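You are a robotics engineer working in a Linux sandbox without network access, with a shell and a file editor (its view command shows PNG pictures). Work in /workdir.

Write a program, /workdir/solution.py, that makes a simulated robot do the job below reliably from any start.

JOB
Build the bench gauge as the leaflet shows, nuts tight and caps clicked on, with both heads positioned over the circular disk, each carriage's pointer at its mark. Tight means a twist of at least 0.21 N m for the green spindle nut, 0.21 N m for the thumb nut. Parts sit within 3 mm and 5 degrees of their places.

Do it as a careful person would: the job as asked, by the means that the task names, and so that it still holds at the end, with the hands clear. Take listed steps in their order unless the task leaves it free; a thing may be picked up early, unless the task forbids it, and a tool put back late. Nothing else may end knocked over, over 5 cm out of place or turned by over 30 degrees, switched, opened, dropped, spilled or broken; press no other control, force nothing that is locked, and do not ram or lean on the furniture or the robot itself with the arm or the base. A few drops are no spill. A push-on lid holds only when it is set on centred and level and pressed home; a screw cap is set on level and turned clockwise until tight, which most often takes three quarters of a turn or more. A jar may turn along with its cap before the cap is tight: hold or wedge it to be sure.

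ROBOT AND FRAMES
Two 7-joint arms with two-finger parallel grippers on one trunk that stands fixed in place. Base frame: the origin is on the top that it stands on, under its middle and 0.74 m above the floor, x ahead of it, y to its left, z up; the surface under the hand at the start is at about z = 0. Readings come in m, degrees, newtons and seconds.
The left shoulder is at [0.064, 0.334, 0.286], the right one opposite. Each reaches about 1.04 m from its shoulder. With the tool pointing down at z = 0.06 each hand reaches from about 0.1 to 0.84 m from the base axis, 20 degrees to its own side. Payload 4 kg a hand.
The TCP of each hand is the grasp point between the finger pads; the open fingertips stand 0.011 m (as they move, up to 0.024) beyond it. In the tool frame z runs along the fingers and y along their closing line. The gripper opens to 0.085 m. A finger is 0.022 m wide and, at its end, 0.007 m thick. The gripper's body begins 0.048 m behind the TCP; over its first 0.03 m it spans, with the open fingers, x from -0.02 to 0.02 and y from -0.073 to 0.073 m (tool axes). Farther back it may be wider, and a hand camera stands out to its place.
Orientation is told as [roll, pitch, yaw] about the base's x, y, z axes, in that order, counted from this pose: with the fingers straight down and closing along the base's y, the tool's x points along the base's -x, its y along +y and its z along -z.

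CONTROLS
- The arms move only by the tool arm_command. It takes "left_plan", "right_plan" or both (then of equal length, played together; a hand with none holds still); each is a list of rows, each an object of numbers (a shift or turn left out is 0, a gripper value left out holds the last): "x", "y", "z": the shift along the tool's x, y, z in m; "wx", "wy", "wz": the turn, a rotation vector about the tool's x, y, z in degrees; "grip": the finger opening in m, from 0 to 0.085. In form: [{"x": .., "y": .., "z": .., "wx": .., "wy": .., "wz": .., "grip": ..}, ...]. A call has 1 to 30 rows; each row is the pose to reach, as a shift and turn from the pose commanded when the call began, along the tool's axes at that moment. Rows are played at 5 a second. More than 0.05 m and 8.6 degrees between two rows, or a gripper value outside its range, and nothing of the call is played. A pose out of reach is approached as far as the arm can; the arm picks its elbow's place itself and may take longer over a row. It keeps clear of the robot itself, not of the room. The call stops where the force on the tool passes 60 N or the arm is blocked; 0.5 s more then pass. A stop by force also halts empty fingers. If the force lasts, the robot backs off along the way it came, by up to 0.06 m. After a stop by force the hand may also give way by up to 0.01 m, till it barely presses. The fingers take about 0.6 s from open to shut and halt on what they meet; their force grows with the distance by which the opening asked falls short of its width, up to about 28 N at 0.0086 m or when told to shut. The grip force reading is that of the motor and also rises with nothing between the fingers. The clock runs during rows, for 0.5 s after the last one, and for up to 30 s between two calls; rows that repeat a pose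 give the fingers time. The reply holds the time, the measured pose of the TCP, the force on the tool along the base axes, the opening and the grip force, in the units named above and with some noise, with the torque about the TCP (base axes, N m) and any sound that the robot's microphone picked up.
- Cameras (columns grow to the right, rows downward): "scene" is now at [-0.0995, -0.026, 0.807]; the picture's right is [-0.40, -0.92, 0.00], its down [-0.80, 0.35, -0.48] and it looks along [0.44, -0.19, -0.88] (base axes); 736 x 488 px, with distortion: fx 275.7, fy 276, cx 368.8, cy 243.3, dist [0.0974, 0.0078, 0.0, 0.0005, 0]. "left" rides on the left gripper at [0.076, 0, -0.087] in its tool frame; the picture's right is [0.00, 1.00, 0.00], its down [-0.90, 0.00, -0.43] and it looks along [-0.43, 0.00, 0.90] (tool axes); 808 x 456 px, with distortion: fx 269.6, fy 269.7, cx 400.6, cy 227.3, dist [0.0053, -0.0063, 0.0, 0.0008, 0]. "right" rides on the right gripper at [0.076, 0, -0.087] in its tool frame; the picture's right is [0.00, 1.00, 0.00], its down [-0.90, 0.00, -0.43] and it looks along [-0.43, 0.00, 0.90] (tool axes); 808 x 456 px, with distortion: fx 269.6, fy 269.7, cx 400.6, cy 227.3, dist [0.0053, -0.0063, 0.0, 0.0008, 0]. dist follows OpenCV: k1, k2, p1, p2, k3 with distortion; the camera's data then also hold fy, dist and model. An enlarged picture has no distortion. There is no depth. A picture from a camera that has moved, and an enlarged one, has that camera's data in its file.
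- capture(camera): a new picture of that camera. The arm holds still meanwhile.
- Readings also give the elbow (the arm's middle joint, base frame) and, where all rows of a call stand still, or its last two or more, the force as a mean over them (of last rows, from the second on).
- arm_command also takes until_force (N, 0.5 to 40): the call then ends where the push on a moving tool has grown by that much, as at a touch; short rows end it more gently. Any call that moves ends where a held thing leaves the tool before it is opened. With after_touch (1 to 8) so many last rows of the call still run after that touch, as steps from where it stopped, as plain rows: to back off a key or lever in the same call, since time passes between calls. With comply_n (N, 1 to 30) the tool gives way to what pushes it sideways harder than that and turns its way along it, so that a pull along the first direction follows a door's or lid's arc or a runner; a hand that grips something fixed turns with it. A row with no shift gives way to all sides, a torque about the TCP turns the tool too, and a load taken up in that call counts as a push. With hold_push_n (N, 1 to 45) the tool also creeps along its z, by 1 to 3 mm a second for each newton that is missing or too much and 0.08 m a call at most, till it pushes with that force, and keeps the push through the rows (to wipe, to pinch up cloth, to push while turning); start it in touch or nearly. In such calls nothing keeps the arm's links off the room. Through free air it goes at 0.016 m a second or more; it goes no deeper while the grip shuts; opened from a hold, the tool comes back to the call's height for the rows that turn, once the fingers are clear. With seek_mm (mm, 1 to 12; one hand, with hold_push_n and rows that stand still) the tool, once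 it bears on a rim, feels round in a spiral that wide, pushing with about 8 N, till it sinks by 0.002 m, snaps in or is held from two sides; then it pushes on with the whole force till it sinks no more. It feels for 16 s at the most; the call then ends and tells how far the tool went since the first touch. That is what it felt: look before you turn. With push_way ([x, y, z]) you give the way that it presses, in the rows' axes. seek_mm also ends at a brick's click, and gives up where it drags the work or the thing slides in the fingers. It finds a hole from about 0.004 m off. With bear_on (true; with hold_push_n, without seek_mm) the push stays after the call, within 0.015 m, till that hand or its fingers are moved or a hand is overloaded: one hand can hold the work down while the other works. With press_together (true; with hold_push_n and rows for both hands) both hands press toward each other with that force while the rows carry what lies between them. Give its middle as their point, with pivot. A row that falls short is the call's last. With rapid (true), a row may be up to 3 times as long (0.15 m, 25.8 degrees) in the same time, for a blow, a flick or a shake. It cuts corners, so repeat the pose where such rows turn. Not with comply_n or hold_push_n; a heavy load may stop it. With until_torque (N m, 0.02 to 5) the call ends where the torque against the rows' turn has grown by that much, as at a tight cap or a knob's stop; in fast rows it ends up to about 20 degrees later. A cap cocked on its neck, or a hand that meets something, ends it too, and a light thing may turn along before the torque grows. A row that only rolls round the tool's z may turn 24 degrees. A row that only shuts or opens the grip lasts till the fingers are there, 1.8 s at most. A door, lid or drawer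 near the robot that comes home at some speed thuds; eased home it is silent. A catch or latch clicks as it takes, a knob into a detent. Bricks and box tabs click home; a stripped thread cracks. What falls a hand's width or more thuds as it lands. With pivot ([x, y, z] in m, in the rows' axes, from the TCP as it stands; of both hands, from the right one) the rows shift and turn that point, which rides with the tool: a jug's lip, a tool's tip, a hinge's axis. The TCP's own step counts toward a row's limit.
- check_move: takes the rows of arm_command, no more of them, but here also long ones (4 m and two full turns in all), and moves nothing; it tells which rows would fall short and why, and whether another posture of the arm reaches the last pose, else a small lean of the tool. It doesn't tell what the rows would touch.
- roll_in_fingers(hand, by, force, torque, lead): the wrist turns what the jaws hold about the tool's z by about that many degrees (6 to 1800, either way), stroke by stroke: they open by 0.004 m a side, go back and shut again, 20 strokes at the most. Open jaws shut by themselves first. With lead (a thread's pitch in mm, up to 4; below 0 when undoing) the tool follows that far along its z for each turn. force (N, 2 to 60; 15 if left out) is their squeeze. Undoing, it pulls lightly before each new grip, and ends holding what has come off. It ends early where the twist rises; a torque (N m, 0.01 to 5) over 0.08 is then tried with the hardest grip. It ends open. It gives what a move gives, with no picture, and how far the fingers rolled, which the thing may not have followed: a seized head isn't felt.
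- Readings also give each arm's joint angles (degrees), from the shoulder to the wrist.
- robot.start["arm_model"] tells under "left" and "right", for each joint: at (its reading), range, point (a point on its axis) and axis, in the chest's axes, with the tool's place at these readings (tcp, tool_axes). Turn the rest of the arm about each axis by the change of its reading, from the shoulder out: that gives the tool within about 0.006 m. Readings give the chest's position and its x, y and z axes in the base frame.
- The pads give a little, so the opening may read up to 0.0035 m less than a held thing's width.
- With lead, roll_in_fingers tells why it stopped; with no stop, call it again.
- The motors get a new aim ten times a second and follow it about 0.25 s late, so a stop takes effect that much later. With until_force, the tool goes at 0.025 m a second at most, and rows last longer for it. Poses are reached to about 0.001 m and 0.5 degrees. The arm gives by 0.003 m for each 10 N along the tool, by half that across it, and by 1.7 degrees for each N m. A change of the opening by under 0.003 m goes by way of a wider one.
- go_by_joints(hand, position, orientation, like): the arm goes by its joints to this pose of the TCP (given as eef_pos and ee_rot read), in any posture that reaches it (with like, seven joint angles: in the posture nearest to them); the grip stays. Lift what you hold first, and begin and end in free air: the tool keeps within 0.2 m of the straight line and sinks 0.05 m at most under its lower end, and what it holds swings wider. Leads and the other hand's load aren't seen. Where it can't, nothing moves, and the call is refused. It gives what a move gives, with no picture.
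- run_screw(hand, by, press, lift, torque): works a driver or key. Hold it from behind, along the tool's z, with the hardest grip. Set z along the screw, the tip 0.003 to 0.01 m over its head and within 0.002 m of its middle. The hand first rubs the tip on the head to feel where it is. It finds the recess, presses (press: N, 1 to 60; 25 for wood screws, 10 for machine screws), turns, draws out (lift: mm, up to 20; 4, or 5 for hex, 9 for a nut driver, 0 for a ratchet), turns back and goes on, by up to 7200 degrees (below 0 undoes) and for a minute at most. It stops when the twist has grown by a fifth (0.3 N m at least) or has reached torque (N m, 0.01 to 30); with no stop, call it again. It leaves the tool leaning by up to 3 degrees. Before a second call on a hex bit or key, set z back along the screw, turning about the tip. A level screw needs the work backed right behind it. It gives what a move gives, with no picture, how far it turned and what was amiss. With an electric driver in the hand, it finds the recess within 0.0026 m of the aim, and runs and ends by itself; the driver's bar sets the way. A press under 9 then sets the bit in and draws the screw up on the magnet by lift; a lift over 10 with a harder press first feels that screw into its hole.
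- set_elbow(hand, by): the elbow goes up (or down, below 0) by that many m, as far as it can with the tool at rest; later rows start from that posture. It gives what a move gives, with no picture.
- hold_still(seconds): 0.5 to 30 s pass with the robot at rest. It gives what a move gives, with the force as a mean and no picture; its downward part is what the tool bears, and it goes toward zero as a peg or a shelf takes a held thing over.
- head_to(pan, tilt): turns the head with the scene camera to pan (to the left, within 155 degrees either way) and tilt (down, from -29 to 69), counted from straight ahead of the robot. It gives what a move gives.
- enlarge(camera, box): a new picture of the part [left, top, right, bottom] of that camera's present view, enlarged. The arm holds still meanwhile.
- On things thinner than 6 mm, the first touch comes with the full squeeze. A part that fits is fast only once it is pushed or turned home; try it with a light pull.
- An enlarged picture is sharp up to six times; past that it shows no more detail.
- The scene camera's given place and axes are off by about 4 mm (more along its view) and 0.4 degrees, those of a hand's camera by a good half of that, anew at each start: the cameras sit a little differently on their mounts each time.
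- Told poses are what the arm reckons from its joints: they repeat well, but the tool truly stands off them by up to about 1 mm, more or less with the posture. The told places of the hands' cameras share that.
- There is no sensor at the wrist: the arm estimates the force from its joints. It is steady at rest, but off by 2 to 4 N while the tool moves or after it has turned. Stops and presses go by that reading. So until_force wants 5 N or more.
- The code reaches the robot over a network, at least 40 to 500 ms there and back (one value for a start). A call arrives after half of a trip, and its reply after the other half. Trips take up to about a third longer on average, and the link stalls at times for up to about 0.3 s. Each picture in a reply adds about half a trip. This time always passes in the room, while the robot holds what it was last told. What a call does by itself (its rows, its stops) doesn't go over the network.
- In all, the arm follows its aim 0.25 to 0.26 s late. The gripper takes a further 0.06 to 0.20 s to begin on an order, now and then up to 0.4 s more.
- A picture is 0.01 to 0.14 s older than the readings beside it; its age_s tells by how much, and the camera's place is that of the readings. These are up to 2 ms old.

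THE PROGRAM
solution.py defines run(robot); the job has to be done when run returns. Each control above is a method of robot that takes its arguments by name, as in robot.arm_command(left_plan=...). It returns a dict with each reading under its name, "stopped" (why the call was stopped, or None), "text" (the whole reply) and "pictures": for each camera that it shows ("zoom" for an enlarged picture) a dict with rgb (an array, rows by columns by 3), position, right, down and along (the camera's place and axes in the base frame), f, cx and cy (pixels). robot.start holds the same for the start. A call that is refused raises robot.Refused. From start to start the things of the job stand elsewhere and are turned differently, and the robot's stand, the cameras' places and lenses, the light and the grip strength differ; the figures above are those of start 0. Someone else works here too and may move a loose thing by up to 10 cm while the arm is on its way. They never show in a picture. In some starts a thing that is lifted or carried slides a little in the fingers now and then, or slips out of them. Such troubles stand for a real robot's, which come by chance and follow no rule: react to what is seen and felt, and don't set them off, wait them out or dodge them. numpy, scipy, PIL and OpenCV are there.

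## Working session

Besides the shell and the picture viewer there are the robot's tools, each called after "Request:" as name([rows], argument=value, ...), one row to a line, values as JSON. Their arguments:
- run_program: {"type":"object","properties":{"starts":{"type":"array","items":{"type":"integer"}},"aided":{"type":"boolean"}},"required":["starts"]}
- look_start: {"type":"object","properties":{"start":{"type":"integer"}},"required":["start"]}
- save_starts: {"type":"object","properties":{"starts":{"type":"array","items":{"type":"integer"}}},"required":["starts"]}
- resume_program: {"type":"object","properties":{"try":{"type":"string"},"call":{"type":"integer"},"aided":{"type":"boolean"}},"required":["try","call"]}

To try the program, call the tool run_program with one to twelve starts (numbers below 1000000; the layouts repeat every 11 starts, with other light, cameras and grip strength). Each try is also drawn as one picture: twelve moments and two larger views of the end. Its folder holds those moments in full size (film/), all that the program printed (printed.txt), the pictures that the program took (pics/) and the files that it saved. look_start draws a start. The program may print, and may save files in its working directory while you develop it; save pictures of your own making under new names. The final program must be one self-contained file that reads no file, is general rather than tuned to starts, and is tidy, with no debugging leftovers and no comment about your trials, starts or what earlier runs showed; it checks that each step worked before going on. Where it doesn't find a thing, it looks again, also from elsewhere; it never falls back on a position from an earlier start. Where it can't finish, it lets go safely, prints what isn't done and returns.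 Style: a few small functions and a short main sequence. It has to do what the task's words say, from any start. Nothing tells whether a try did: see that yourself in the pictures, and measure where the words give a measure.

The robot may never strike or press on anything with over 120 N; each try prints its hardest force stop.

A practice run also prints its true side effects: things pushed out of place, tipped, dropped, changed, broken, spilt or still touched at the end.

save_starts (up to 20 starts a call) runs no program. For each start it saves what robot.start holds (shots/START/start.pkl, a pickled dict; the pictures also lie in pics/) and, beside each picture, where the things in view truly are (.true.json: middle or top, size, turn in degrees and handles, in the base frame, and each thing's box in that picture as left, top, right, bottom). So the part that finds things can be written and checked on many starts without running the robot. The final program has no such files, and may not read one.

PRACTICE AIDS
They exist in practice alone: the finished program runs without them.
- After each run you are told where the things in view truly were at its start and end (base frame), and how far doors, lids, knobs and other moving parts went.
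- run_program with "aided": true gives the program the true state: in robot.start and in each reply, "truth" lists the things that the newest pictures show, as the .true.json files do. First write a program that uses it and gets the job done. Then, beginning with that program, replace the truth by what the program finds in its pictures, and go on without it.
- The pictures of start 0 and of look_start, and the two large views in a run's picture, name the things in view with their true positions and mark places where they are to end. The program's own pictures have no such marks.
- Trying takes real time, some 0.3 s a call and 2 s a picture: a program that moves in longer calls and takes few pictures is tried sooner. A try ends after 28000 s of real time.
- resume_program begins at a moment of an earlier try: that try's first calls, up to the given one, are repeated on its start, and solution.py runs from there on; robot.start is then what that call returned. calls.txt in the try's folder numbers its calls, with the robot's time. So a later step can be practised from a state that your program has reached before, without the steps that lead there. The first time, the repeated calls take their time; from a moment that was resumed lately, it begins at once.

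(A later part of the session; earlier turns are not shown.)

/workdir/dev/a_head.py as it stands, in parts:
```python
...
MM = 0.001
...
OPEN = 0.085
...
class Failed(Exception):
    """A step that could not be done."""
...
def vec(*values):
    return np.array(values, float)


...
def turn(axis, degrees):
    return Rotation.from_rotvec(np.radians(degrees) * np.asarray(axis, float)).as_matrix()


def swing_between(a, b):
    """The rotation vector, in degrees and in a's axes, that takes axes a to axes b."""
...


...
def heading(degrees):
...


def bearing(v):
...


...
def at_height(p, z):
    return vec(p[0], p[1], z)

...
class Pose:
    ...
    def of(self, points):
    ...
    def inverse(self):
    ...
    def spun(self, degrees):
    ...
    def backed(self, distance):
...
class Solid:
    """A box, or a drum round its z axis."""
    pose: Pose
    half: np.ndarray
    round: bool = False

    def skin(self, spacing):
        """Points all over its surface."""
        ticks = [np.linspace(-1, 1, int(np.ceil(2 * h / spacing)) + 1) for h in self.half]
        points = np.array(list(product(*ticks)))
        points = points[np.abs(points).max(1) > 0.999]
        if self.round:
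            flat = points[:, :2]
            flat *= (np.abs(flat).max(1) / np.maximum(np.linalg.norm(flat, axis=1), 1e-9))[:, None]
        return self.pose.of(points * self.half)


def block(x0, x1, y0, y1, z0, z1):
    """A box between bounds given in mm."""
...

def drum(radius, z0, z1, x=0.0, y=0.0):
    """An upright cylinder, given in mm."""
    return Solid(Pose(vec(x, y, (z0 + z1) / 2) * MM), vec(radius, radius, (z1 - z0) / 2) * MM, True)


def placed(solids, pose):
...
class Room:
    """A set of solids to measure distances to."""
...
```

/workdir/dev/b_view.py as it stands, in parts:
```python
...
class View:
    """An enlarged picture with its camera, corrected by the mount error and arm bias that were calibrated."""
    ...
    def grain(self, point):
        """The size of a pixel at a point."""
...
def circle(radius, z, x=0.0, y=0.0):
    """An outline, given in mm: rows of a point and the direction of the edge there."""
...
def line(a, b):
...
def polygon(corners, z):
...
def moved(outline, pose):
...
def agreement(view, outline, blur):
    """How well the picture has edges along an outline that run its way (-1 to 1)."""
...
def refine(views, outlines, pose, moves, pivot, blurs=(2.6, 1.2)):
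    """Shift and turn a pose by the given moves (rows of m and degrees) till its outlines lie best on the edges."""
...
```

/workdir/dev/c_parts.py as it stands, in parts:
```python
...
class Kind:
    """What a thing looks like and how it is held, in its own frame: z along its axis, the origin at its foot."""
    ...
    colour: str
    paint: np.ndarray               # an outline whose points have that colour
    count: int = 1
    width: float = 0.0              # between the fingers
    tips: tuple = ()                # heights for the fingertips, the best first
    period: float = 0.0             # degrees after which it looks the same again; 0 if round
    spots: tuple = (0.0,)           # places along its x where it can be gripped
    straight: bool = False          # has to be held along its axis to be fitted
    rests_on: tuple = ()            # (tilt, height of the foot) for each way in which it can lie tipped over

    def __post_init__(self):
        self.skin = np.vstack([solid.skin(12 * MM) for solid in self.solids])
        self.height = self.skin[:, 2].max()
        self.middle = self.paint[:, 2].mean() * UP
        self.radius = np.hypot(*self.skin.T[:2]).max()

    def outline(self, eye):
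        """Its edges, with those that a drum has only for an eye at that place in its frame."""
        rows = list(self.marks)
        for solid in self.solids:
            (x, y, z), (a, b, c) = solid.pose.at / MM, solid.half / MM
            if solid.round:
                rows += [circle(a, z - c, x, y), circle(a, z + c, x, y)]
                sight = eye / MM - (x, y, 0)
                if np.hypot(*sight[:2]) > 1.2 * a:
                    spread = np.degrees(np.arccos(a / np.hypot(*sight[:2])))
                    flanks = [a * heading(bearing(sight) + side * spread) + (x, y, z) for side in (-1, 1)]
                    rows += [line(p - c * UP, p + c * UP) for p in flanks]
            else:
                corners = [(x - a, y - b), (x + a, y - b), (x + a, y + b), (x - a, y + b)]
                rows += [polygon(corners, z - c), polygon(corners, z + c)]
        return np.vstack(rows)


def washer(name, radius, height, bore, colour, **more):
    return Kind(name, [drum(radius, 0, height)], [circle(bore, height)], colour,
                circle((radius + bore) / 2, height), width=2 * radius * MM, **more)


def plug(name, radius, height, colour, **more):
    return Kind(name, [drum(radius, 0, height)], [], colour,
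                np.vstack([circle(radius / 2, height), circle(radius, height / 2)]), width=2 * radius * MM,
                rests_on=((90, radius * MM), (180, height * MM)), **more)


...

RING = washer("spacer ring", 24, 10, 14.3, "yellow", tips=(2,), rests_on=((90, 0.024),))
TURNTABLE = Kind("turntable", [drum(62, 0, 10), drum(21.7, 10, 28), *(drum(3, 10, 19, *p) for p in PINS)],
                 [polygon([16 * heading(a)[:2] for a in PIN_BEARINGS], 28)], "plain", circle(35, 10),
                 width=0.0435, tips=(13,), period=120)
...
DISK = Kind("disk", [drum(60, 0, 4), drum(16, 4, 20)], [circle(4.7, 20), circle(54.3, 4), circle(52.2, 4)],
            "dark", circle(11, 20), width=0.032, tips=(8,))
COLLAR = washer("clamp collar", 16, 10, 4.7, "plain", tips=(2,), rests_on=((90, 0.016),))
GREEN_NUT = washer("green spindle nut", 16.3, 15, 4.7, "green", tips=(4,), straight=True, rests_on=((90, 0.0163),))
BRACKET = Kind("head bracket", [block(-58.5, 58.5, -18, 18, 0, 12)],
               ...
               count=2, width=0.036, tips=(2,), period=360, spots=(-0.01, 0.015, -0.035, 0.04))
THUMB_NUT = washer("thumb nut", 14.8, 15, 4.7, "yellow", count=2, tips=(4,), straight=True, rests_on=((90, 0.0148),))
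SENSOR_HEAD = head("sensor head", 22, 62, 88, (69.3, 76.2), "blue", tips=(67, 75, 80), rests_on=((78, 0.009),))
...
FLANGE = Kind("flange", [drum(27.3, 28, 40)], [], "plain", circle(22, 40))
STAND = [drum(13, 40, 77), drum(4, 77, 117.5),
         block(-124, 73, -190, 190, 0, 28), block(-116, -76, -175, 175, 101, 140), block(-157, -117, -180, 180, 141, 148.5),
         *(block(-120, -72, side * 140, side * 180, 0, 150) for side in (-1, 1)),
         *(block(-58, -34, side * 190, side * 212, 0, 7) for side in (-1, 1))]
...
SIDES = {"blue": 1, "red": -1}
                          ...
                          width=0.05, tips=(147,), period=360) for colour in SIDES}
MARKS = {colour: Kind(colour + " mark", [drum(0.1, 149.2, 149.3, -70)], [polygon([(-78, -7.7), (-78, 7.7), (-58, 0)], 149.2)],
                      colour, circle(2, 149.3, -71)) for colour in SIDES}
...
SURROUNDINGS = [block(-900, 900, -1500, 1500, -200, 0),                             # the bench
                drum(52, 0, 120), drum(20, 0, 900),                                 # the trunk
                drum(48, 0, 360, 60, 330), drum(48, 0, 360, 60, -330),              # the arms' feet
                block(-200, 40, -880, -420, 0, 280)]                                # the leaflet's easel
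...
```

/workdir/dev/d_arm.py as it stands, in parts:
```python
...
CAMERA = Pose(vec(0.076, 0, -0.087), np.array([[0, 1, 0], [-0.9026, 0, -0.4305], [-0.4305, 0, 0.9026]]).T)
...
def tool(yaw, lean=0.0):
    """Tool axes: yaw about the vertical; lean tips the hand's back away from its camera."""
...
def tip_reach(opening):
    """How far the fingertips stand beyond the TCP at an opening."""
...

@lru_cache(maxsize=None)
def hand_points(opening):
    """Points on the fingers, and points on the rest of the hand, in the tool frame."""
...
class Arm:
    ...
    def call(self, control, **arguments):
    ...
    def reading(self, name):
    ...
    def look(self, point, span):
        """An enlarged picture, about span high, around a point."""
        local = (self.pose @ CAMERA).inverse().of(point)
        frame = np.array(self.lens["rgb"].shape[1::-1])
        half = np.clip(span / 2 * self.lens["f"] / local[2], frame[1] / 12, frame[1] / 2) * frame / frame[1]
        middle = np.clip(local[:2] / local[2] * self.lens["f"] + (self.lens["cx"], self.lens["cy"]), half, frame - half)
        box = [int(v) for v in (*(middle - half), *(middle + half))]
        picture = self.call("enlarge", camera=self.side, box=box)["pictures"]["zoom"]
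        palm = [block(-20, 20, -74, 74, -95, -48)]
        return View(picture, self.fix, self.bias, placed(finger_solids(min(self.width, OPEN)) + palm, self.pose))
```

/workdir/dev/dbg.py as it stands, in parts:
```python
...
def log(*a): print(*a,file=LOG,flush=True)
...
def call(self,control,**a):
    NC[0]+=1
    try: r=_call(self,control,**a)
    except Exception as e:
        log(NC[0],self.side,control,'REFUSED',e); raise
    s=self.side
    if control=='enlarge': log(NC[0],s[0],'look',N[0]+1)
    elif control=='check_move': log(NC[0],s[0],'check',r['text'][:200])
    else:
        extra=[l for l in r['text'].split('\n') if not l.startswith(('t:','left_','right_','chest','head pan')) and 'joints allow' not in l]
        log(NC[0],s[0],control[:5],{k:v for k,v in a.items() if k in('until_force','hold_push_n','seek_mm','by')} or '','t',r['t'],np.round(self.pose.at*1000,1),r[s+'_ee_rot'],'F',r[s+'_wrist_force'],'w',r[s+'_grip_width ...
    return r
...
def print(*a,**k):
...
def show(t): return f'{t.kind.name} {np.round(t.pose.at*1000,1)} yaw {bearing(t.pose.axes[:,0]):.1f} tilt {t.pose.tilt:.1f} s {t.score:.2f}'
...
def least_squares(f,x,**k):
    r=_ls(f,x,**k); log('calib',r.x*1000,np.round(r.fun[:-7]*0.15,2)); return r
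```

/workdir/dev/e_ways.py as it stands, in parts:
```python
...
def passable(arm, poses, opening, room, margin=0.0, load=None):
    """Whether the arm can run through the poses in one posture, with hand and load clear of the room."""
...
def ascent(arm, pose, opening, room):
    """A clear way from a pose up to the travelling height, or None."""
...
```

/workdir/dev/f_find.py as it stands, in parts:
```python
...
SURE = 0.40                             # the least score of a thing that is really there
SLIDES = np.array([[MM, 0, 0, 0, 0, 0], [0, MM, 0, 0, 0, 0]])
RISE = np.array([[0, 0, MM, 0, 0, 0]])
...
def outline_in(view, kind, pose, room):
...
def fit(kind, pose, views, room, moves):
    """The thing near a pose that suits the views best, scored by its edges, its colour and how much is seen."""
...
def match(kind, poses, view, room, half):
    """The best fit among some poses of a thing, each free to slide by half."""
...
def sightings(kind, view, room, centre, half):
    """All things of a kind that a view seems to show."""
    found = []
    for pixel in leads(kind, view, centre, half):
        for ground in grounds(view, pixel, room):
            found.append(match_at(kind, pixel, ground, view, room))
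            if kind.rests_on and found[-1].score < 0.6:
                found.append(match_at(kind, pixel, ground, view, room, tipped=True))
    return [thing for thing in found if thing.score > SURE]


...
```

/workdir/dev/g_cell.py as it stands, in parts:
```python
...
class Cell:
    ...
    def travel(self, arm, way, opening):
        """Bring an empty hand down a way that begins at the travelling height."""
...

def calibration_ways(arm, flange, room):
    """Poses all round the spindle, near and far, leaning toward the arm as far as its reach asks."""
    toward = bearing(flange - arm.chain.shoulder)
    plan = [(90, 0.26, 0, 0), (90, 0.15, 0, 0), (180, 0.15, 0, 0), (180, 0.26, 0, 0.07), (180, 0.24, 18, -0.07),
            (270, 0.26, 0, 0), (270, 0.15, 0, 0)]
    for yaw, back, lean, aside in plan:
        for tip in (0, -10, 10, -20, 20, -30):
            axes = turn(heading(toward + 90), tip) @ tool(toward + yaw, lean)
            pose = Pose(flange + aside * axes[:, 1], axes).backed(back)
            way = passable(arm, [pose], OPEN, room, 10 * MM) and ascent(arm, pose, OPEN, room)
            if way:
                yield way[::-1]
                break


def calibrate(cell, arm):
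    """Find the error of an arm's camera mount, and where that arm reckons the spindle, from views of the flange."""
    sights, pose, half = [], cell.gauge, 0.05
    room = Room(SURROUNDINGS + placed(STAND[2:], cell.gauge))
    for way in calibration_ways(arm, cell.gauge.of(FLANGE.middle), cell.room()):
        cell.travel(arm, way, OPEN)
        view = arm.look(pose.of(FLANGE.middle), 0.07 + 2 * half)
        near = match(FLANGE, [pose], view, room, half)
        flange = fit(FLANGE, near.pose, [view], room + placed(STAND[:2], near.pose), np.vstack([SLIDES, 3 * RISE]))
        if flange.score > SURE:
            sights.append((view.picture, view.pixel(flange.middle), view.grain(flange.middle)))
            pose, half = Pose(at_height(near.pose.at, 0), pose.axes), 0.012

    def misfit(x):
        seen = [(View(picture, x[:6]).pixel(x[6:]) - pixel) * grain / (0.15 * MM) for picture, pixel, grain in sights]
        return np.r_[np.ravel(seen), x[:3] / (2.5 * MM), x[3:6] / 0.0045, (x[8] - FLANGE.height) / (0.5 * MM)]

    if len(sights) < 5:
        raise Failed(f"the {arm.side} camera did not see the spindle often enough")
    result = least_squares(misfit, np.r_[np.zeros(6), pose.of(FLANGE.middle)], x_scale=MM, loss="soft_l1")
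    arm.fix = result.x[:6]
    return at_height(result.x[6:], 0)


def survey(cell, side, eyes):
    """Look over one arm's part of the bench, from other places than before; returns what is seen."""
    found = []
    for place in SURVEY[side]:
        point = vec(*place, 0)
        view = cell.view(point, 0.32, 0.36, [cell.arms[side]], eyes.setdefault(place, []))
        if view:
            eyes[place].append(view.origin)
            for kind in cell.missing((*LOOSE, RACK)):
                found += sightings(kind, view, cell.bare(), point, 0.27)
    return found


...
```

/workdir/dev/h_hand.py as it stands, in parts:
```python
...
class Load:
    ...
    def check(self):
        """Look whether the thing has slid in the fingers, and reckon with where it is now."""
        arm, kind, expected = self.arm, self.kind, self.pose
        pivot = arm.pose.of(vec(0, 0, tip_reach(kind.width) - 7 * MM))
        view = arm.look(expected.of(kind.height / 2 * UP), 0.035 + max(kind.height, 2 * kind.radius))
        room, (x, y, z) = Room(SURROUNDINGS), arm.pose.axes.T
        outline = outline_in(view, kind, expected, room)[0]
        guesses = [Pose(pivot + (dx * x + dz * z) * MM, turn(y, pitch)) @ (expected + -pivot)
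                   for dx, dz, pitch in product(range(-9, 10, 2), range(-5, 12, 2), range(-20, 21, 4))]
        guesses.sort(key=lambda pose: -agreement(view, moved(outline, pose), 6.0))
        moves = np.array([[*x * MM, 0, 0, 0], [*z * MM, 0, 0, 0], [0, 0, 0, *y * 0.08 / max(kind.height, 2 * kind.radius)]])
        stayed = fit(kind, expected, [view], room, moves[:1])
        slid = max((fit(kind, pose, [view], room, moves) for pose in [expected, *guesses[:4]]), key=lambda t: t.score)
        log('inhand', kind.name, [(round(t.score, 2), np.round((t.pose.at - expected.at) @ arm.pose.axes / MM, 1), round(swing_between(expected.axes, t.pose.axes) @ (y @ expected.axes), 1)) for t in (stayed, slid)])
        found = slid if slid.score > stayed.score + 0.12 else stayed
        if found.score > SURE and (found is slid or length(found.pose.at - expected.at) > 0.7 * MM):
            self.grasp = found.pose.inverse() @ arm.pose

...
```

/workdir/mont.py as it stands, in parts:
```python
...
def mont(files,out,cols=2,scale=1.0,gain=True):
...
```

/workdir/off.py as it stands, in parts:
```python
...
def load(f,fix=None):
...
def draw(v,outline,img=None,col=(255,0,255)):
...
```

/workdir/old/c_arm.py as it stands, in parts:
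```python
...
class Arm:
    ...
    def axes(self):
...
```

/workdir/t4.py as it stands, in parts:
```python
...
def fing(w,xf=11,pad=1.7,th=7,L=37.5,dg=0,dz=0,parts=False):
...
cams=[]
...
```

View /workdir/view/m.png

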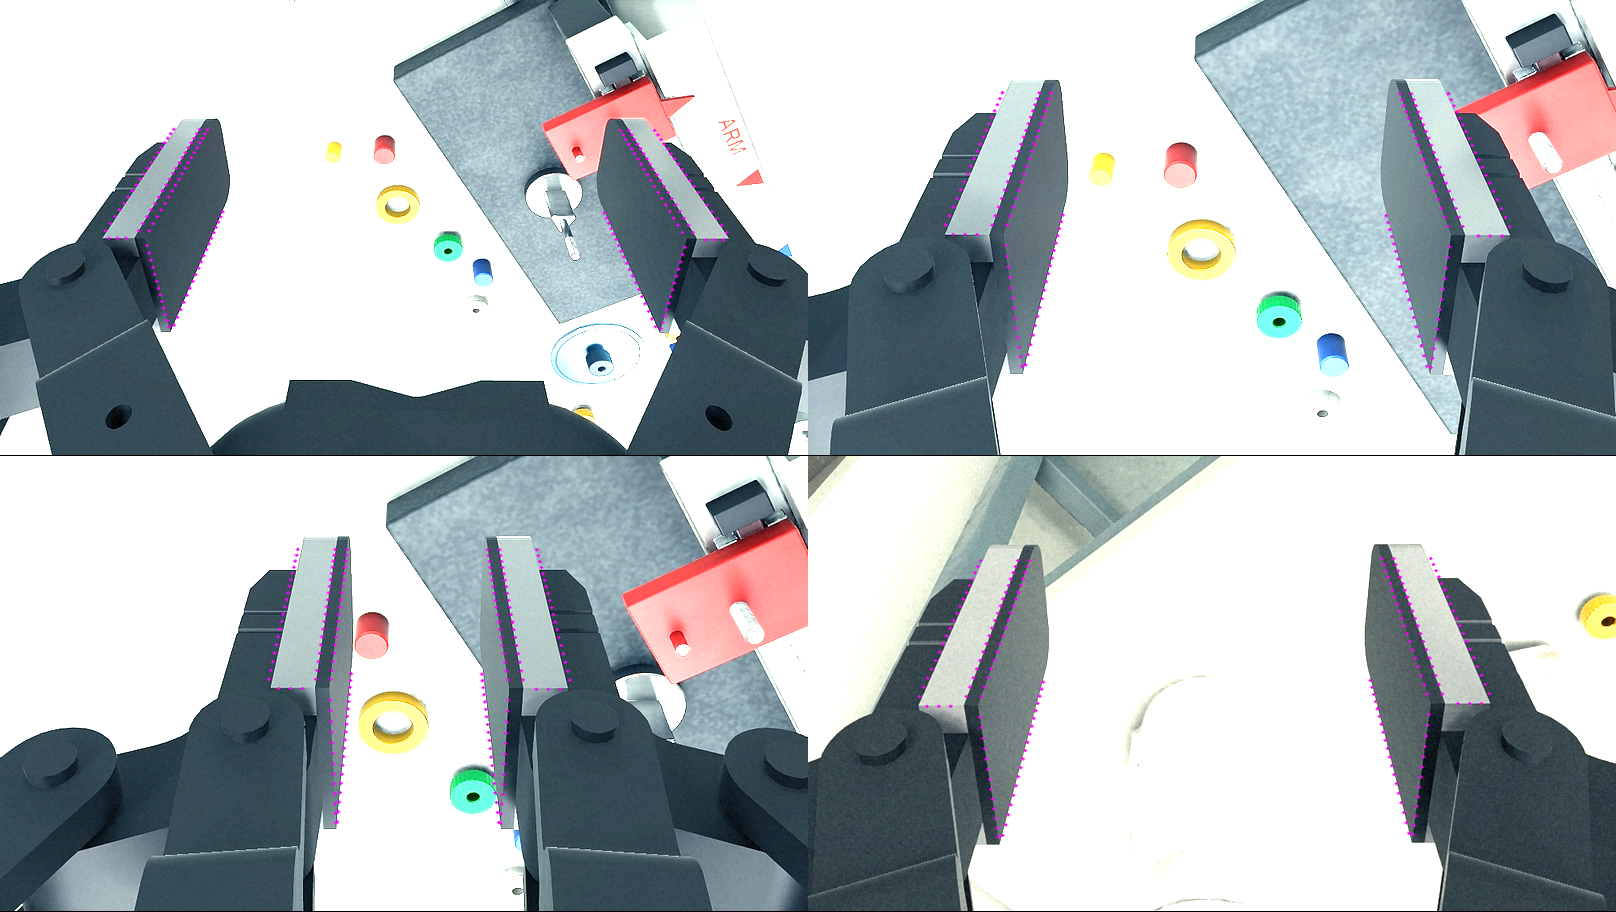

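```bash
cd /workdir && cat > t5.py <<'E'
exec(open('/workdir/t4.py').read().split("if __name__")[0])
MV=np.vstack([np.c_[np.eye(3)*0.15*MM,np.zeros((3,3))],np.c_[np.zeros((3,3)),np.eye(3)*0.25]])
def seen(pic,hp,w,geo,start=None):
    v=VC.setdefault(id(pic),View(pic)); o=fing(w,**geo)
    if start is None:
        best=max((agreement(v,moved(o,hp@Pose(vec(a,b,c)*MM)),4.),a,b,c) for a in np.arange(-7,7,1) for b in np.arange(-6,6,1) for c in np.arange(-9,9,1.5))
        start=hp@Pose(vec(*best[1:])*MM)
    piv=hp.of(vec(0,0,tip_reach(w)-0.025))
    return refine([v],[o],start,MV,piv,(2.6,1.2,1.2))
VC={}
geo=dict(pad=1.6,th=6.5,L=37.5,dg=0,dz=-1)
for name,vals in (('th',(6.2,6.4,6.6)),('pad',(1.3,1.5,1.7,1.9)),('dg',(-0.4,0,0.4)),('xf',(10.6,11,11.4))):
    res=[]
    for val in vals:
        g=dict(geo); g[name]=val; sc=[]
        for s,side,x,vs,_ in cams[::3]:
            for pic,hp,w in vs[:3]:
                k=('st',id(pic)); p,c=seen(pic,hp,w,g,VC.get(k)); VC.setdefault(k,p); sc.append(c)
        res.append(np.mean(sc))
    print(name,vals,np.round(res,3)); geo[name]=vals[int(np.argmax(res))]
for s,side,x,vs,_ in cams:
    for pic,hp,w in vs:
        p,c=seen(pic,hp,w,geo); piv=vec(0,0,tip_reach(w)-0.025)
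        v=View(pic,x[:6]); v0=View(pic)
        q=v.origin+v.axes@v0.axes.T@(p.of(piv)-v0.origin)
        print(s,side,w,round(c,2),'raw',np.round((hp.inverse().of(p.of(piv))-piv)/MM,2),np.round(swing_between(hp.axes,p.axes),2),'after flange fix',np.round((hp.inverse().of(q)-piv)/MM,2),np.round(swing_between(hp.axes,v.axes@v0.axes.T@p.axes),2))
E
time python t5.py
```

```text
th (6.2, 6.4, 6.6) [0.649 0.733 0.795]
pad (1.3, 1.5, 1.7, 1.9) [0.688 0.794 0.748 0.644]
dg (-0.4, 0, 0.4) [0.652 0.794 0.739]
xf (10.6, 11, 11.4) [0.729 0.794 0.681]
0 right 0.085 0.74 raw [-0.53  2.53  5.05] [-0.24  0.02 -0.1 ] after flange fix [-0.36  0.99 -0.25] [-0.03  0.13 -0.24]
0 right 0.0499 0.83 raw [-0.33  2.64  4.39] [-0.29  0.05 -0.06] after flange fix [-0.15  1.06 -0.9 ] [-0.08  0.16 -0.2 ]
0 right 0.0199 0.78 raw [0.23 2.63 3.26] [-0.28 -0.29 -0.12] after flange fix [ 0.43  1.05 -2.05] [-0.07 -0.18 -0.26]
0 right 0.085 0.76 raw [1.39 1.36 5.48] [-0.29  0.09 -0.06] after flange fix [ 1.54 -0.19  0.2 ] [-0.08  0.2  -0.2 ]
0 left 0.085 0.76 raw [-1.42 -1.23  4.  ] [ 0.32 -0.15  0.19] after flange fix [-1.18 -0.07  2.06] [0.21 0.07 0.28]
0 left 0.0504 0.89 raw [-1.74 -1.3   4.01] [ 0.23 -0.04 -0.05] after flange fix [-1.46 -0.13  2.06] [0.12 0.17 0.04]
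0 left 0.0204 0.9 raw [-1.65 -1.32  3.77] [ 0.2  -0.1  -0.02] after flange fix [-1.37 -0.14  1.81] [0.09 0.11 0.08]
0 left 0.085 0.77 raw [-1.8  -1.22  4.09] [ 0.34 -0.04  0.23] after flange fix [-1.57 -0.05  2.14] [0.23 0.17 0.32]
1 right 0.085 0.74 raw [2.58 2.13 1.18] [ 0.31 -0.14  0.12] after flange fix [ 1.84 -0.07 -1.57] [ 0.07 -0.05 -0.16]
1 right 0.05 0.82 raw [2.7  2.15 0.67] [ 0.3  -0.16  0.05] after flange fix [ 1.97 -0.02 -2.07] [ 0.06 -0.07 -0.23]
1 right 0.0199 0.84 raw [ 3.36  2.03 -0.39] [ 0.26 -0.22  0.07] after flange fix [ 2.64 -0.13 -3.14] [ 0.02 -0.12 -0.21]
1 right 0.085 0.78 raw [0.81 2.43 1.36] [ 0.15 -0.01  0.17] after flange fix [ 0.08  0.22 -1.38] [-0.08  0.08 -0.11]
1 left 0.085 0.78 raw [-0.63 -0.81  3.83] [ 0.24  0.03 -0.13] after flange fix [-0.18  0.17  1.6 ] [0.03 0.16 0.12]
1 left 0.0503 0.87 raw [-0.88 -0.84  3.76] [ 0.2   0.06 -0.16] after flange fix [-0.4   0.18  1.53] [-0.01  0.19  0.08]
1 left 0.0203 0.87 raw [-0.78 -0.85  3.46] [ 0.26  0.1  -0.15] after flange fix [-0.3   0.17  1.24] [0.05 0.24 0.1 ]
1 left 0.085 0.82 raw [-0.91 -0.88  4.12] [ 0.27 -0.12  0.  ] after flange fix [-0.45  0.1   1.88] [0.07 0.01 0.24]
2 right 0.085 0.63 raw [-0.44 -3.   -2.9 ] [-0.2  -0.28  0.28] after flange fix [-1.16 -1.07 -2.33] [-0.05  0.    0.1 ]
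2 right 0.0501 0.83 raw [-0.54 -3.08 -0.98] [-0.09 -0.09  0.2 ] after flange fix [-1.21 -1.19 -0.43] [0.06 0.19 0.02]
2 right 0.02 0.85 raw [-0.13 -3.11 -1.87] [-0.06 -0.17  0.11] after flange fix [-0.78 -1.23 -1.33] [ 0.09  0.11 -0.07]
2 right 0.085 0.75 raw [ 0.62 -0.58 -1.  ] [-0.09 -0.    0.16] after flange fix [-0.09  1.33 -0.44] [ 0.06  0.28 -0.02]
2 left 0.085 0.77 raw [ 1.36 -1.06 -0.61] [-0.13 -0.12  0.37] after flange fix [-0.29 -0.25  2.45] [-0.02  0.12  0.24]
2 left 0.0504 0.83 raw [ 0.98 -1.04 -0.45] [-0.17 -0.12  0.28] after flange fix [-0.63 -0.24  2.61] [-0.06  0.12  0.14]
2 left 0.0204 0.88 raw [ 0.94 -1.03 -0.7 ] [-0.17 -0.23  0.35] after flange fix [-0.65 -0.24  2.37] [-0.06  0.01  0.22]
2 left 0.085 0.81 raw [ 1.57 -1.18 -0.26] [-0.05 -0.15  0.38] after flange fix [-0.07 -0.38  2.79] [0.06 0.09 0.25]
3 right 0.085 0.67 raw [-0.06 -0.09 -0.29] [-0.11 -0.14  0.14] after flange fix [-0.53  1.02 -0.04] [ 0.15  0.25 -0.27]
3 right 0.0502 0.82 raw [-0.26 -0.04 -0.47] [-0.05 -0.12  0.17] after flange fix [-0.66  1.02 -0.21] [ 0.2   0.27 -0.24]
3 right 0.0201 0.78 raw [ 0.07 -0.06 -1.2 ] [-0.07 -0.34  0.23] after flange fix [-0.31  1.   -0.95] [ 0.18  0.04 -0.18]
3 right 0.085 0.6 raw [-0.38 -1.93 -1.53] [ 0.24 -0.34 -0.75] after flange fix [-0.87 -0.8  -1.27] [ 0.49  0.05 -1.16]
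3 left 0.085 0.79 raw [ 0.75 -3.05  1.27] [-0.12  0.12  0.17] after flange fix [-0.34  0.48  2.13] [0.01 0.08 0.2 ]
3 left 0.0505 0.88 raw [ 0.27 -3.03  1.63] [-0.08  0.12  0.08] after flange fix [-0.83  0.47  2.49] [0.05 0.09 0.1 ]
3 left 0.0205 0.87 raw [ 0.09 -3.03  1.74] [-0.13  0.45  0.1 ] after flange fix [-1.01  0.46  2.6 ] [0.   0.42 0.13]
3 left 0.085 0.84 raw [ 0.64 -3.32  1.65] [-0.03  0.16  0.07] after flange fix [-0.47  0.22  2.52] [0.1  0.13 0.1 ]
real	0m19.946s
user	0m19.232s
sys	0m0.804s
```

```bash
cd /workdir && python - <<'E'
exec(open('/workdir/off.py').read())
for s in (0,2):
  for n in range(1,24):
    p=pickle.load(open(f'runs/018_start{s}/v{n:03d}.pkl','rb')); hp=Pose(*p[5]); v=View(p[0])
    print(s,n,np.round((hp.inverse().of(v.origin)-CAMERA.at)/MM,2),np.round(swing_between(hp.axes@CAMERA.axes,v.axes),2),p[0].get('age_s'))
print({k:v for k,v in p[0].items() if k!='rgb'})
E
sed -n 18,45p runs/018_start0/log.txt | cut -c1-170
```

```text
0 1 [-1.18  0.29 -0.13] [0.06 0.03 0.09] 0.046
0 2 [-0.8   1.15 -0.27] [0.08 0.02 0.01] 0.034
0 3 [-0.66  1.26 -0.24] [ 0.05 -0.02  0.09] 0.039
0 4 [-0.66  1.26 -0.24] [ 0.05 -0.02  0.09] 0.022
0 5 [-0.66  1.26 -0.24] [ 0.05 -0.01  0.09] 0.015
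0 6 [-1.1   0.5   0.13] [-0.02 -0.    0.07] 0.035
0 7 [-1.13  0.56 -0.13] [ 0.06 -0.02  0.06] 0.037
0 8 [-0.51 -1.04 -0.1 ] [-0.02 -0.01  0.04] 0.043
0 9 [-0.62 -1.08 -0.13] [0.03 0.   0.11] 0.029
0 10 [-0.58 -0.83  0.  ] [-0.06 -0.04  0.  ] 0.044
0 11 [ 0.81 -0.34  0.13] [-0.02 -0.05  0.01] 0.017
0 12 [0.67 0.   0.1 ] [ 0.08 -0.04  0.11] 0.032
0 13 [ 1.34  0.06 -0.1 ] [ 0.09 -0.01  0.13] 0.025
0 14 [-0.36 -0.12 -0.  ] [-0.04 -0.05  0.02] 0.024
0 15 [-0.36 -0.12 -0.  ] [-0.04 -0.05  0.02] 0.03
0 16 [-0.36 -0.12  0.1 ] [-0.04 -0.06  0.03] 0.037
0 17 [0.17 0.12 0.2 ] [-0.01 -0.02  0.06] 0.016
0 18 [-0.21  0.06 -0.03] [ 0.01 -0.01  0.09] 0.018
0 19 [-0.24  0.5  -0.27] [ 0.05 -0.02  0.12] 0.044
0 20 [-0.4   0.1  -0.07] [-0.01  0.05  0.03] 0.043
0 21 [-0.24  0.39  0.03] [-0.01  0.04  0.05] 0.014
0 22 [-0.79  0.29 -0.54] [-0.07 -0.05  0.08] 0.042
0 23 [-0.88 -0.05 -0.03] [ 0.05 -0.02  0.06] 0.043
2 1 [-0.81 -1.08 -0.14] [0.04 0.   0.02] 0.033
2 2 [-0.76 -1.17 -0.14] [0.04 0.   0.02] 0.042
2 3 [-0.76 -1.17  0.17] [ 0.03 -0.03  0.02] 0.031
2 4 [-0.85 -1.22  0.17] [ 0.03 -0.03  0.02] 0.047
2 5 [-1.21 -1.04  0.33] [ 0.05 -0.05 -0.07] 0.026
2 6 [-1.26 -0.85 -0.36] [ 0.06 -0.04 -0.1 ] 0.051
2 7 [ 0.74 -0.68 -0.06] [-0.03 -0.    0.1 ] 0.02
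2 8 [ 0.73 -0.92  0.07] [ 0.03 -0.01 -0.05] 0.04
2 9 [ 0.85 -0.53  0.64] [-0.05 -0.05 -0.11] 0.044
2 10 [ 0.51  1.2  -0.06] [-0.01  0.04 -0.03] 0.029
2 11 [ 0.31  1.28 -0.06] [-0.01 -0.01  0.05] 0.02
2 12 [ 0.31  1.28 -0.06] [-0.01  0.02  0.06] 0.051
2 13 [-0.23 -0.03 -0.2 ] [ 0.01  0.02 -0.  ] 0.019
2 14 [-0.23 -0.03 -0.1 ] [ 0.01  0.02 -0.  ] 0.048
2 15 [-0.23 -0.03 -0.1 ] [ 0.01  0.02 -0.  ] 0.027
2 16 [-0.49  0.43 -0.56] [0.1 0.  0. ] 0.034
2 17 [-0.56  0.63 -0.04] [ 0.02 -0.03 -0.01] 0.03
2 18 [-0.78 -0.22 -0.4 ] [0.07 0.   0.05] 0.039
2 19 [-0.73 -0.35  0.15] [-0.01  0.04  0.02] 0.031
2 20 [-0.5   0.46 -0.49] [ 0.04 -0.02  0.05] 0.036
2 21 [ 0.35 -0.06 -0.05] [-0.03 -0.07  0.08] 0.025
2 22 [-0.02 -0.22  0.27] [ 0.01 -0.01 -0.05] 0.024
2 23 [ 0.07 -0.18  0.07] [ 0.01  0.   -0.04] 0.041
{'position': array([ 0.3947, -0.2388,  0.2772]), 'right': array([ 0.401 , -0.9161, -0.0038]), 'down': array([-0.8256, -0.3631,  0.432 ]), 'along': array([-0.3971, -0.1701, -0.9019]), 'f': 554.3, 'cx': 406.0, 'cy': 43.6, 'age_s': 0.041}
16 r look 5
FING right 5 0.0199
17 r arm_c  t 27.2 [ 298.8 -500.6  380.2] [0.1, 0.2, 59.8] F [0.5, -0.3, 2.1] w 0.0852 j3 34.0  
18 r go_by  t 29.7 [ 321.1 -173.   299.6] [-0.2, 0.1, 122.1] F [1.1, 0.3, 4.3] w 0.0852 j3 -0.3  
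19 r check every row is in reach
20 r arm_c  t 31.0 [ 321.3 -173.4  299.8] [-0.3, 0.1, 122.0] F [1.1, 0.1, 4.0] w 0.0852 j3 -0.2  
21 r look 6
22 r arm_c  t 32.4 [ 320.9 -172.9  190.1] [0.4, -0.1, 122.0] F [1.5, 0.1, 4.1] w 0.0852 j3 -0.7  
23 r look 7
24 r arm_c  t 34.7 [ 321.  -173.3  190. ] [0.0, 0.0, -147.9] F [0.9, 0.0, 4.9] w 0.0852 j3 -60.6  
25 r look 8
26 r arm_c  t 36.3 [ 320.8 -173.2  299.9] [0.0, 0.1, -148.0] F [1.3, 1.1, 4.4] w 0.0852 j3 -66.7  
27 r go_by  t 40.1 [ 358.4 -232.3  299.5] [-0.2, -0.1, -147.8] F [0.5, -0.6, 4.8] w 0.0852 j3 -3.1  
28 r check every row is in reach
29 r arm_c  t 41.3 [ 358.4 -232.4  299.6] [-0.2, -0.1, -147.8] F [0.4, -0.5, 4.6] w 0.0852 j3 -3.1  
30 r look 9
31 r arm_c  t 42.9 [ 221.9 -153.8  268.1] [0.2, 18.2, -148.2] F [1.3, 0.7, 4.6] w 0.0852 j3 -20.2  
32 r look 10
33 r arm_c  t 44.3 [ 221.2 -152.7  299.8] [0.1, 18.1, -148.2] F [1.9, 0.4, 4.2] w 0.0852 j3 -18.7  
34 r go_by  t 50.1 [ 321.6 -173.2  300.1] [0.0, 0.1, -58.1] F [-0.2, 0.4, 3.3] w 0.0852 j3 -1.9  
35 r check every row is in reach
36 r arm_c  t 51.4 [ 321.5 -173.2  300.2] [0.0, 0.1, -58.1] F [0.1, 0.6, 3.4] w 0.0852 j3 -1.9  
37 r look 11
38 r arm_c  t 52.8 [ 321.2 -173.9  190. ] [-0.1, 0.0, -58.0] F [0.2, -0.5, 1.7] w 0.0852 j3 -2.6  
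39 r look 12
calib [  -1.4309    2.3307   -4.9158    1.9365   -2.281    -3.7822  323.8966 -169.6106   39.6888] [-0.31  0.06 -0.02  0.01  0.66  0.38  0.01 -0.01  0.05 -0.04  0.06 -0.04
CAL right 6 12
40 r look 13
```

```bash
cd /workdir && python - <<'E'
exec(open('/workdir/off.py').read())
for run in ('018_start0','018_start1','017_start1'):
  print(run)
  for f in sorted(glob.glob(f'runs/{run}/v*.pkl'))[:13 if run<'018' or 1 else 99] if run>'018' else sorted(glob.glob(f'runs/{run}/v*.pkl'))[32::2]:
    p=pickle.load(open(f,'rb')); hp=Pose(*p[5]); v=View(p[0]); R=v.axes@CAMERA.axes.T
    print('  ',f[-7:-4],np.round(hp.at*1000,1),np.round((v.origin-hp.at-R@CAMERA.at)/MM,2))
E
grep -m3 -n enlarge runs/018_start0/calls.txt; cat runs/018_start0/pics/$(ls runs/018_start0/pics | grep json | tail -1)
```

```text
018_start0
   001 [ 269.7 -219.9  379.7] [-0.8   0.79  0.05]
   002 [ 298.9 -500.7  380.3] [-0.68  1.2   0.17]
   003 [ 298.8 -500.6  380.3] [-0.72  1.09  0.18]
   004 [ 298.8 -500.6  380.3] [-0.72  1.1   0.18]
   005 [ 298.8 -500.6  380.3] [-0.73  1.09  0.18]
   006 [ 321.3 -173.4  299.8] [-0.99  0.71 -0.11]
   007 [ 320.9 -172.9  190.1] [-0.96  0.62  0.06]
   008 [ 321.  -173.3  190. ] [-1.03  0.64  0.12]
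   009 [ 358.4 -232.4  299.6] [-1.08  0.66  0.1 ]
   010 [ 221.9 -153.8  268.1] [-1.04  0.42 -0.14]
   011 [ 321.5 -173.2  300.2] [-0.79  0.43 -0.11]
   012 [ 321.2 -173.9  190. ] [-0.53  0.6  -0.21]
   013 [ 321.2 -173.9  190. ] [-0.81  1.23 -0.03]
018_start1
   001 [ 269.8 -220.2  380.2] [ 0.25 -0.75 -0.01]
   002 [ 299.4 -500.2  379.8] [ 0.34 -0.08 -0.16]
   003 [ 299.7 -499.7  379.7] [ 0.25 -0.53 -0.1 ]
   004 [ 299.7 -499.6  379.7] [ 0.24 -0.62 -0.09]
   005 [ 299.6 -499.6  379.7] [ 0.34 -0.62 -0.08]
   006 [ 326.6 -222.5  299.8] [ 0.44 -0.81 -0.07]
   007 [ 325.7 -223.5  190.5] [ 0.55 -0.38 -0.15]
   008 [ 325.9 -222.4  190.2] [ 0.25 -1.2  -0.08]
   009 [ 354.1 -286.9  300.2] [ 0.13 -1.2  -0.14]
   010 [ 230.8 -187.2  268.6] [ 0.23 -1.19 -0.32]
   011 [ 326.  -222.8  299.3] [ 0.55 -1.37  0.16]
   012 [ 326.8 -223.2  190. ] [ 0.76 -1.03 -0.46]
   013 [ 326.8 -223.2  190. ] [ 0.81 -1.01 -0.36]
017_start1
   033 [ 253.1 -540.1  103.4] [ 0.21 -0.71 -0.02]
   035 [ 324.5 -220.8  147.6] [ 0.26 -0.99 -0.27]
   037 [ 326.5 -220.7  162.9] [ 0.26 -1.07  0.01]
   039 [ 326.  -221.2  208.4] [ 0.86 -1.12 -0.02]
   041 [ 280.5 -221.6  114.2] [ 0.05 -1.11  0.32]
   043 [ 331.  -548.9  113.7] [ 0.33 -0.81  0.2 ]
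   045 [ 351.  -260.6  175.3] [ 0.14 -0.57 -0.  ]
   047 [ 203.  -686.2  113.9] [ 0.56 -0.74 -0.15]
   049 [ 348.9 -175.5  173.9] [ 0.57 -1.   -0.55]
   051 [390.6 109.4 112. ] [ 0.61 -1.18  0.01]
   053 [ 326.2 -220.2  189.6] [ 0.29 -1.11 -0.22]
   055 [ 326.6 -220.7  154.2] [ 0.56 -1.14 -0.16]
   057 [ 463.2 -192.5  107.1] [ 0.11 -1.17  0.07]
   059 [ 325.5 -219.2  214.9] [ 0.07 -0.58 -0.24]
   061 [ 225.1 -133.8  270.6] [ 0.84 -1.06  0.15]
5:5 12.8 s enlarge
7:7 17.7 s enlarge
10:10 21.5 s enlarge
{"position": [0.3885, -0.1388, 0.2769], "right": [0.4514, -0.8923, 0.0002], "down": [-0.8051, -0.4071, 0.4312], "along": [-0.3847, -0.1949, -0.9022], "f": 554.3, "cx": 406.0, "cy": 43.6, "age_s": 0.026}
```

```bash
cd /workdir && python - <<'E'
import re
def sub(f,a,b,n=1):
    s=open(f).read(); assert s.count(a)>=1,(f,a); open(f,'w').write(s.replace(a,b) if n==0 else s.replace(a,b,n))
open('ed.py','w').write('''def sub(f,a,b):
    f='/workdir/dev/'+f; s=open(f).read(); assert s.count(a)==1,(f,s.count(a),a); open(f,'w').write(s.replace(a,b))
def swap(f,start,end,new):
    f='/workdir/dev/'+f; s=open(f).read(); assert s.count(start)==1,(f,s.count(start),start); i=s.index(start); j=s.index(end,i+1) if end else len(s); open(f,'w').write(s[:i]+new+s[j:])
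''')
exec(open('ed.py').read())
sub('a_head.py','''    round: bool = False

    def skin''','''    round: bool = False
    chamfer: float = 0.0                # of a drum's upper edge, in mm

    def skin''')
sub('a_head.py','''def drum(radius, z0, z1, x=0.0, y=0.0):''','''def drum(radius, z0, z1, x=0.0, y=0.0, chamfer=0.0):''')
sub('a_head.py','''vec(radius, radius, (z1 - z0) / 2) * MM, True)''','''vec(radius, radius, (z1 - z0) / 2) * MM, True, chamfer)''')
sub('c_parts.py','''                rows += [circle(a, z - c, x, y), circle(a, z + c, x, y)]
''','''                rows += [circle(a, z - c, x, y), circle(a - solid.chamfer, z + c, x, y)]
                rows += [circle(a, z + c - solid.chamfer, x, y)] * (solid.chamfer > 0)
''')
sub('c_parts.py','''        for solid in self.solids:
            (x, y, z)''','''        for solid in () if self.printed else self.solids:
            (x, y, z)''')
sub('c_parts.py','''    rests_on: tuple = () ''','''    printed: bool = False           # has no edges but its marks
    rests_on: tuple = () ''')
swap('c_parts.py','def washer(','def plug(','''def washer(name, radius, height, bore, colour, boss=0, **more):
    """A ring, on a narrower boss if it is a nut."""
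    body = [drum(radius, boss, height, chamfer=0.55)] + [drum(9, 0, boss)] * (boss > 0)
    return Kind(name, body, [circle(bore + 1, height), circle(bore, height - 1)[:0]], colour,
                circle((radius + bore) / 2, height), width=2 * radius * MM, **more)


''')
sub('c_parts.py','[drum(radius, 0, height)], [], colour,','[drum(radius, 0, height, chamfer=1.2)], [], colour,')
sub('c_parts.py','24, 10, 14.3,','24, 10, 13.5,')
sub('c_parts.py','16, 10, 4.7,','16, 10, 4.4,')
sub('c_parts.py','16.3, 15, 4.7, "green",','16.3, 15, 4.2, "green", boss=4.5,')
sub('c_parts.py','14.8, 15, 4.7, "yellow",','14.8, 15, 4.2, "yellow", boss=4.5,')
swap('c_parts.py','MARKS = {','BENCH =','''MARKS = {colour: Kind(colour + " mark", [block(-78, -58, -8, 8, 149.1, 149.2)],
                      [polygon([(-78, -7.9), (-78, 7.9), (-58, 0)], 149.2)], colour, circle(2, 149.2, -71), printed=True)
         for colour in SIDES}

''')
sub('d_arm.py','''@lru_cache(maxsize=None)
def hand_points''','''def finger_edges():
    """The straight edges of the open fingers that the camera sees, in the tool frame."""
    gap, back = 42.6, tip_reach(OPEN) / MM - 37.5
    return np.vstack([line((x0, side * (gap + y0), back), (x1, side * (gap + y1), back + run)) for side in (-1, 1)
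                      for x0, y0, x1, y1, run in ((11, 0, 11, 0, 31), (11, 1.5, 11, 1.5, 31), (11, 6.6, 11, 6.6, 31),
                                                  (-11, 0, -11, 0, 31), (11, 0, -11, 0, 0), (11, 1.5, 11, 6.6, 0))])


@lru_cache(maxsize=None)
def hand_points''')
sub('d_arm.py','''        """An enlarged picture, about span high, around a point."""
''','''        """An enlarged picture, about span high, around a point; the camera is placed by the tool's own reading."""
        self.call("hold_still", seconds=0.5)
''')
sub('d_arm.py','''        palm = [block(''','''        axes = View(picture).axes @ CAMERA.axes.T
        picture = dict(picture, position=self.reading("eef_pos") + axes @ CAMERA.at)
        palm = [block(''')
swap('g_cell.py','def calibration_ways','def survey','''def calibration_ways(arm, flange, room):
    """Poses all round the spindle, near and far, leaning toward the arm as far as its reach asks."""
    toward = bearing(flange - arm.chain.shoulder)
    for yaw, back in ((90, 0.26), (90, 0.15), (180, 0.15), (180, 0.26), (270, 0.26), (270, 0.15)):
        for tip in (0, -10, 10, -20, 20, -30):
            pose = Pose(flange, turn(heading(toward + 90), tip) @ tool(toward + yaw)).backed(back)
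            way = passable(arm, [pose], OPEN, room, 10 * MM) and ascent(arm, pose, OPEN, room)
            if way:
                yield way[::-1]
                break


def finger_sights(arm):
    """Corners of the open fingers, with the pixels at which the camera sees them."""
    edges = finger_edges()
    view = arm.look(arm.pose.of(edges[:, :3].mean(0)), 0.085)
    hand = Pose(view.origin, view.axes) @ CAMERA.inverse()
    guesses = (hand @ Pose(vec(*shift) * MM) for shift in product(range(-6, 7), range(-6, 7), range(-9, 10, 2)))
    guess = max(guesses, key=lambda pose: agreement(view, moved(edges, pose), 4.0))
    seen, score = refine([view], [edges], guess, np.diag([0.15 * MM] * 3 + [0.25] * 3), guess.of(edges[:, :3].mean(0)),
                         (2.6, 1.2, 1.2))
    corners = np.array(list(product(*zip(edges[:, :3].min(0), edges[:, :3].max(0)))))
    log('fingers', round(score, 2), hand.inverse().of(seen.at) / MM, swing_between(hand.axes, seen.axes))
    return [(view, view.pixel(seen.of(corner)), hand.of(corner)) for corner in corners] if score > 0.6 else []


def calibrate(cell, arm):
    """Find the error of a camera's mount, and where its arm reckons the spindle, from the flange and the fingers."""
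    flanges, fingers, pose, half = [], [], cell.gauge, 0.05
    room = Room(SURROUNDINGS + placed(STAND[2:], cell.gauge))
    for way in calibration_ways(arm, cell.gauge.of(FLANGE.middle), cell.room()):
        cell.travel(arm, way, OPEN)
        fingers = fingers or finger_sights(arm)
        view = arm.look(pose.of(FLANGE.middle), 0.07 + 2 * half)
        near = match(FLANGE, [pose], view, room, half)
        flange = fit(FLANGE, near.pose, [view], room + placed(STAND[:2], near.pose), np.vstack([SLIDES, 3 * RISE]))
        log('flange', show(flange))
        if flange.score > SURE:
            flanges.append((view, view.pixel(flange.middle)))
            pose, half = Pose(at_height(near.pose.at, 0), pose.axes), 0.012

    def misfit(x):
        sights = [(*sight, 0.2 * MM) for sight in fingers] + [(*sight, x[6:], 0.3 * MM) for sight in flanges]
        seen = [(View(view.picture, x[:6]).pixel(point) - pixel) * view.grain(point) / doubt
                for view, pixel, point, doubt in sights]
        return np.r_[np.ravel(seen), x[:3] / (2.5 * MM), x[3:6] / 0.0045, (x[8] - FLANGE.height) / (0.7 * MM)]

    if len(flanges) < 4:
        raise Failed(f"the {arm.side} camera did not see the spindle often enough")
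    result = least_squares(misfit, np.r_[np.zeros(6), pose.of(FLANGE.middle)], x_scale=MM, loss="soft_l1")
    arm.fix = result.x[:6]
    return at_height(result.x[6:], 0)


''')
sub('dbg.py',"np.round(r.fun[:-7]*0.15,2))","np.round(r.fun[:-7],1))")
sub('dbg.py',"    if control=='enlarge':","    if control=='hold_still' and a['seconds']==0.5: pass\n    elif control=='enlarge':")
sub('c_parts.py',"[circle(bore + 1, height), circle(bore, height - 1)[:0]]","[circle(bore + 1, height)]")
sub('h_hand.py',"round(swing_between(expected.axes, t.pose.axes) @ (y @ expected.axes), 1))","round(float(swing_between(expected.axes, t.pose.axes) @ (y @ expected.axes)), 1))")
sub('f_find.py',"    return [thing for thing in found if thing.score > SURE]","    return [thing for thing in found if thing.score > SURE + 0.08 * (thing.pose.tilt > 30)]")
E
./mk.sh dev/dbg.py
cat > t6.py <<'E'
exec(open('/workdir/off.py').read())
v=load('runs/017_start0/v028.pkl')
ims=[]
for run,n,k,pose in [('017_start0',29,TURNTABLE,Pose(vec(.4317,-.5145,0)).spun(83.7)),('017_start0',31,TURNTABLE,Pose(vec(.3236,-.1693,.05)).spun(-179.4)),('017_start0',41,DISK,Pose(vec(.3878,.1335,0))),('017_start0',43,DISK,Pose(vec(.3231,-.1691,.078)))]:
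    v=load(f'runs/{run}/v{n:03d}.pkl'); ims.append(draw(v,moved(outline_in(v,k,pose,Room(SURROUNDINGS))[0],pose)))
mont(ims,'view/m.png',2,1,gain=False)
E
python t6.py
```

```text
1633 solution.py
```

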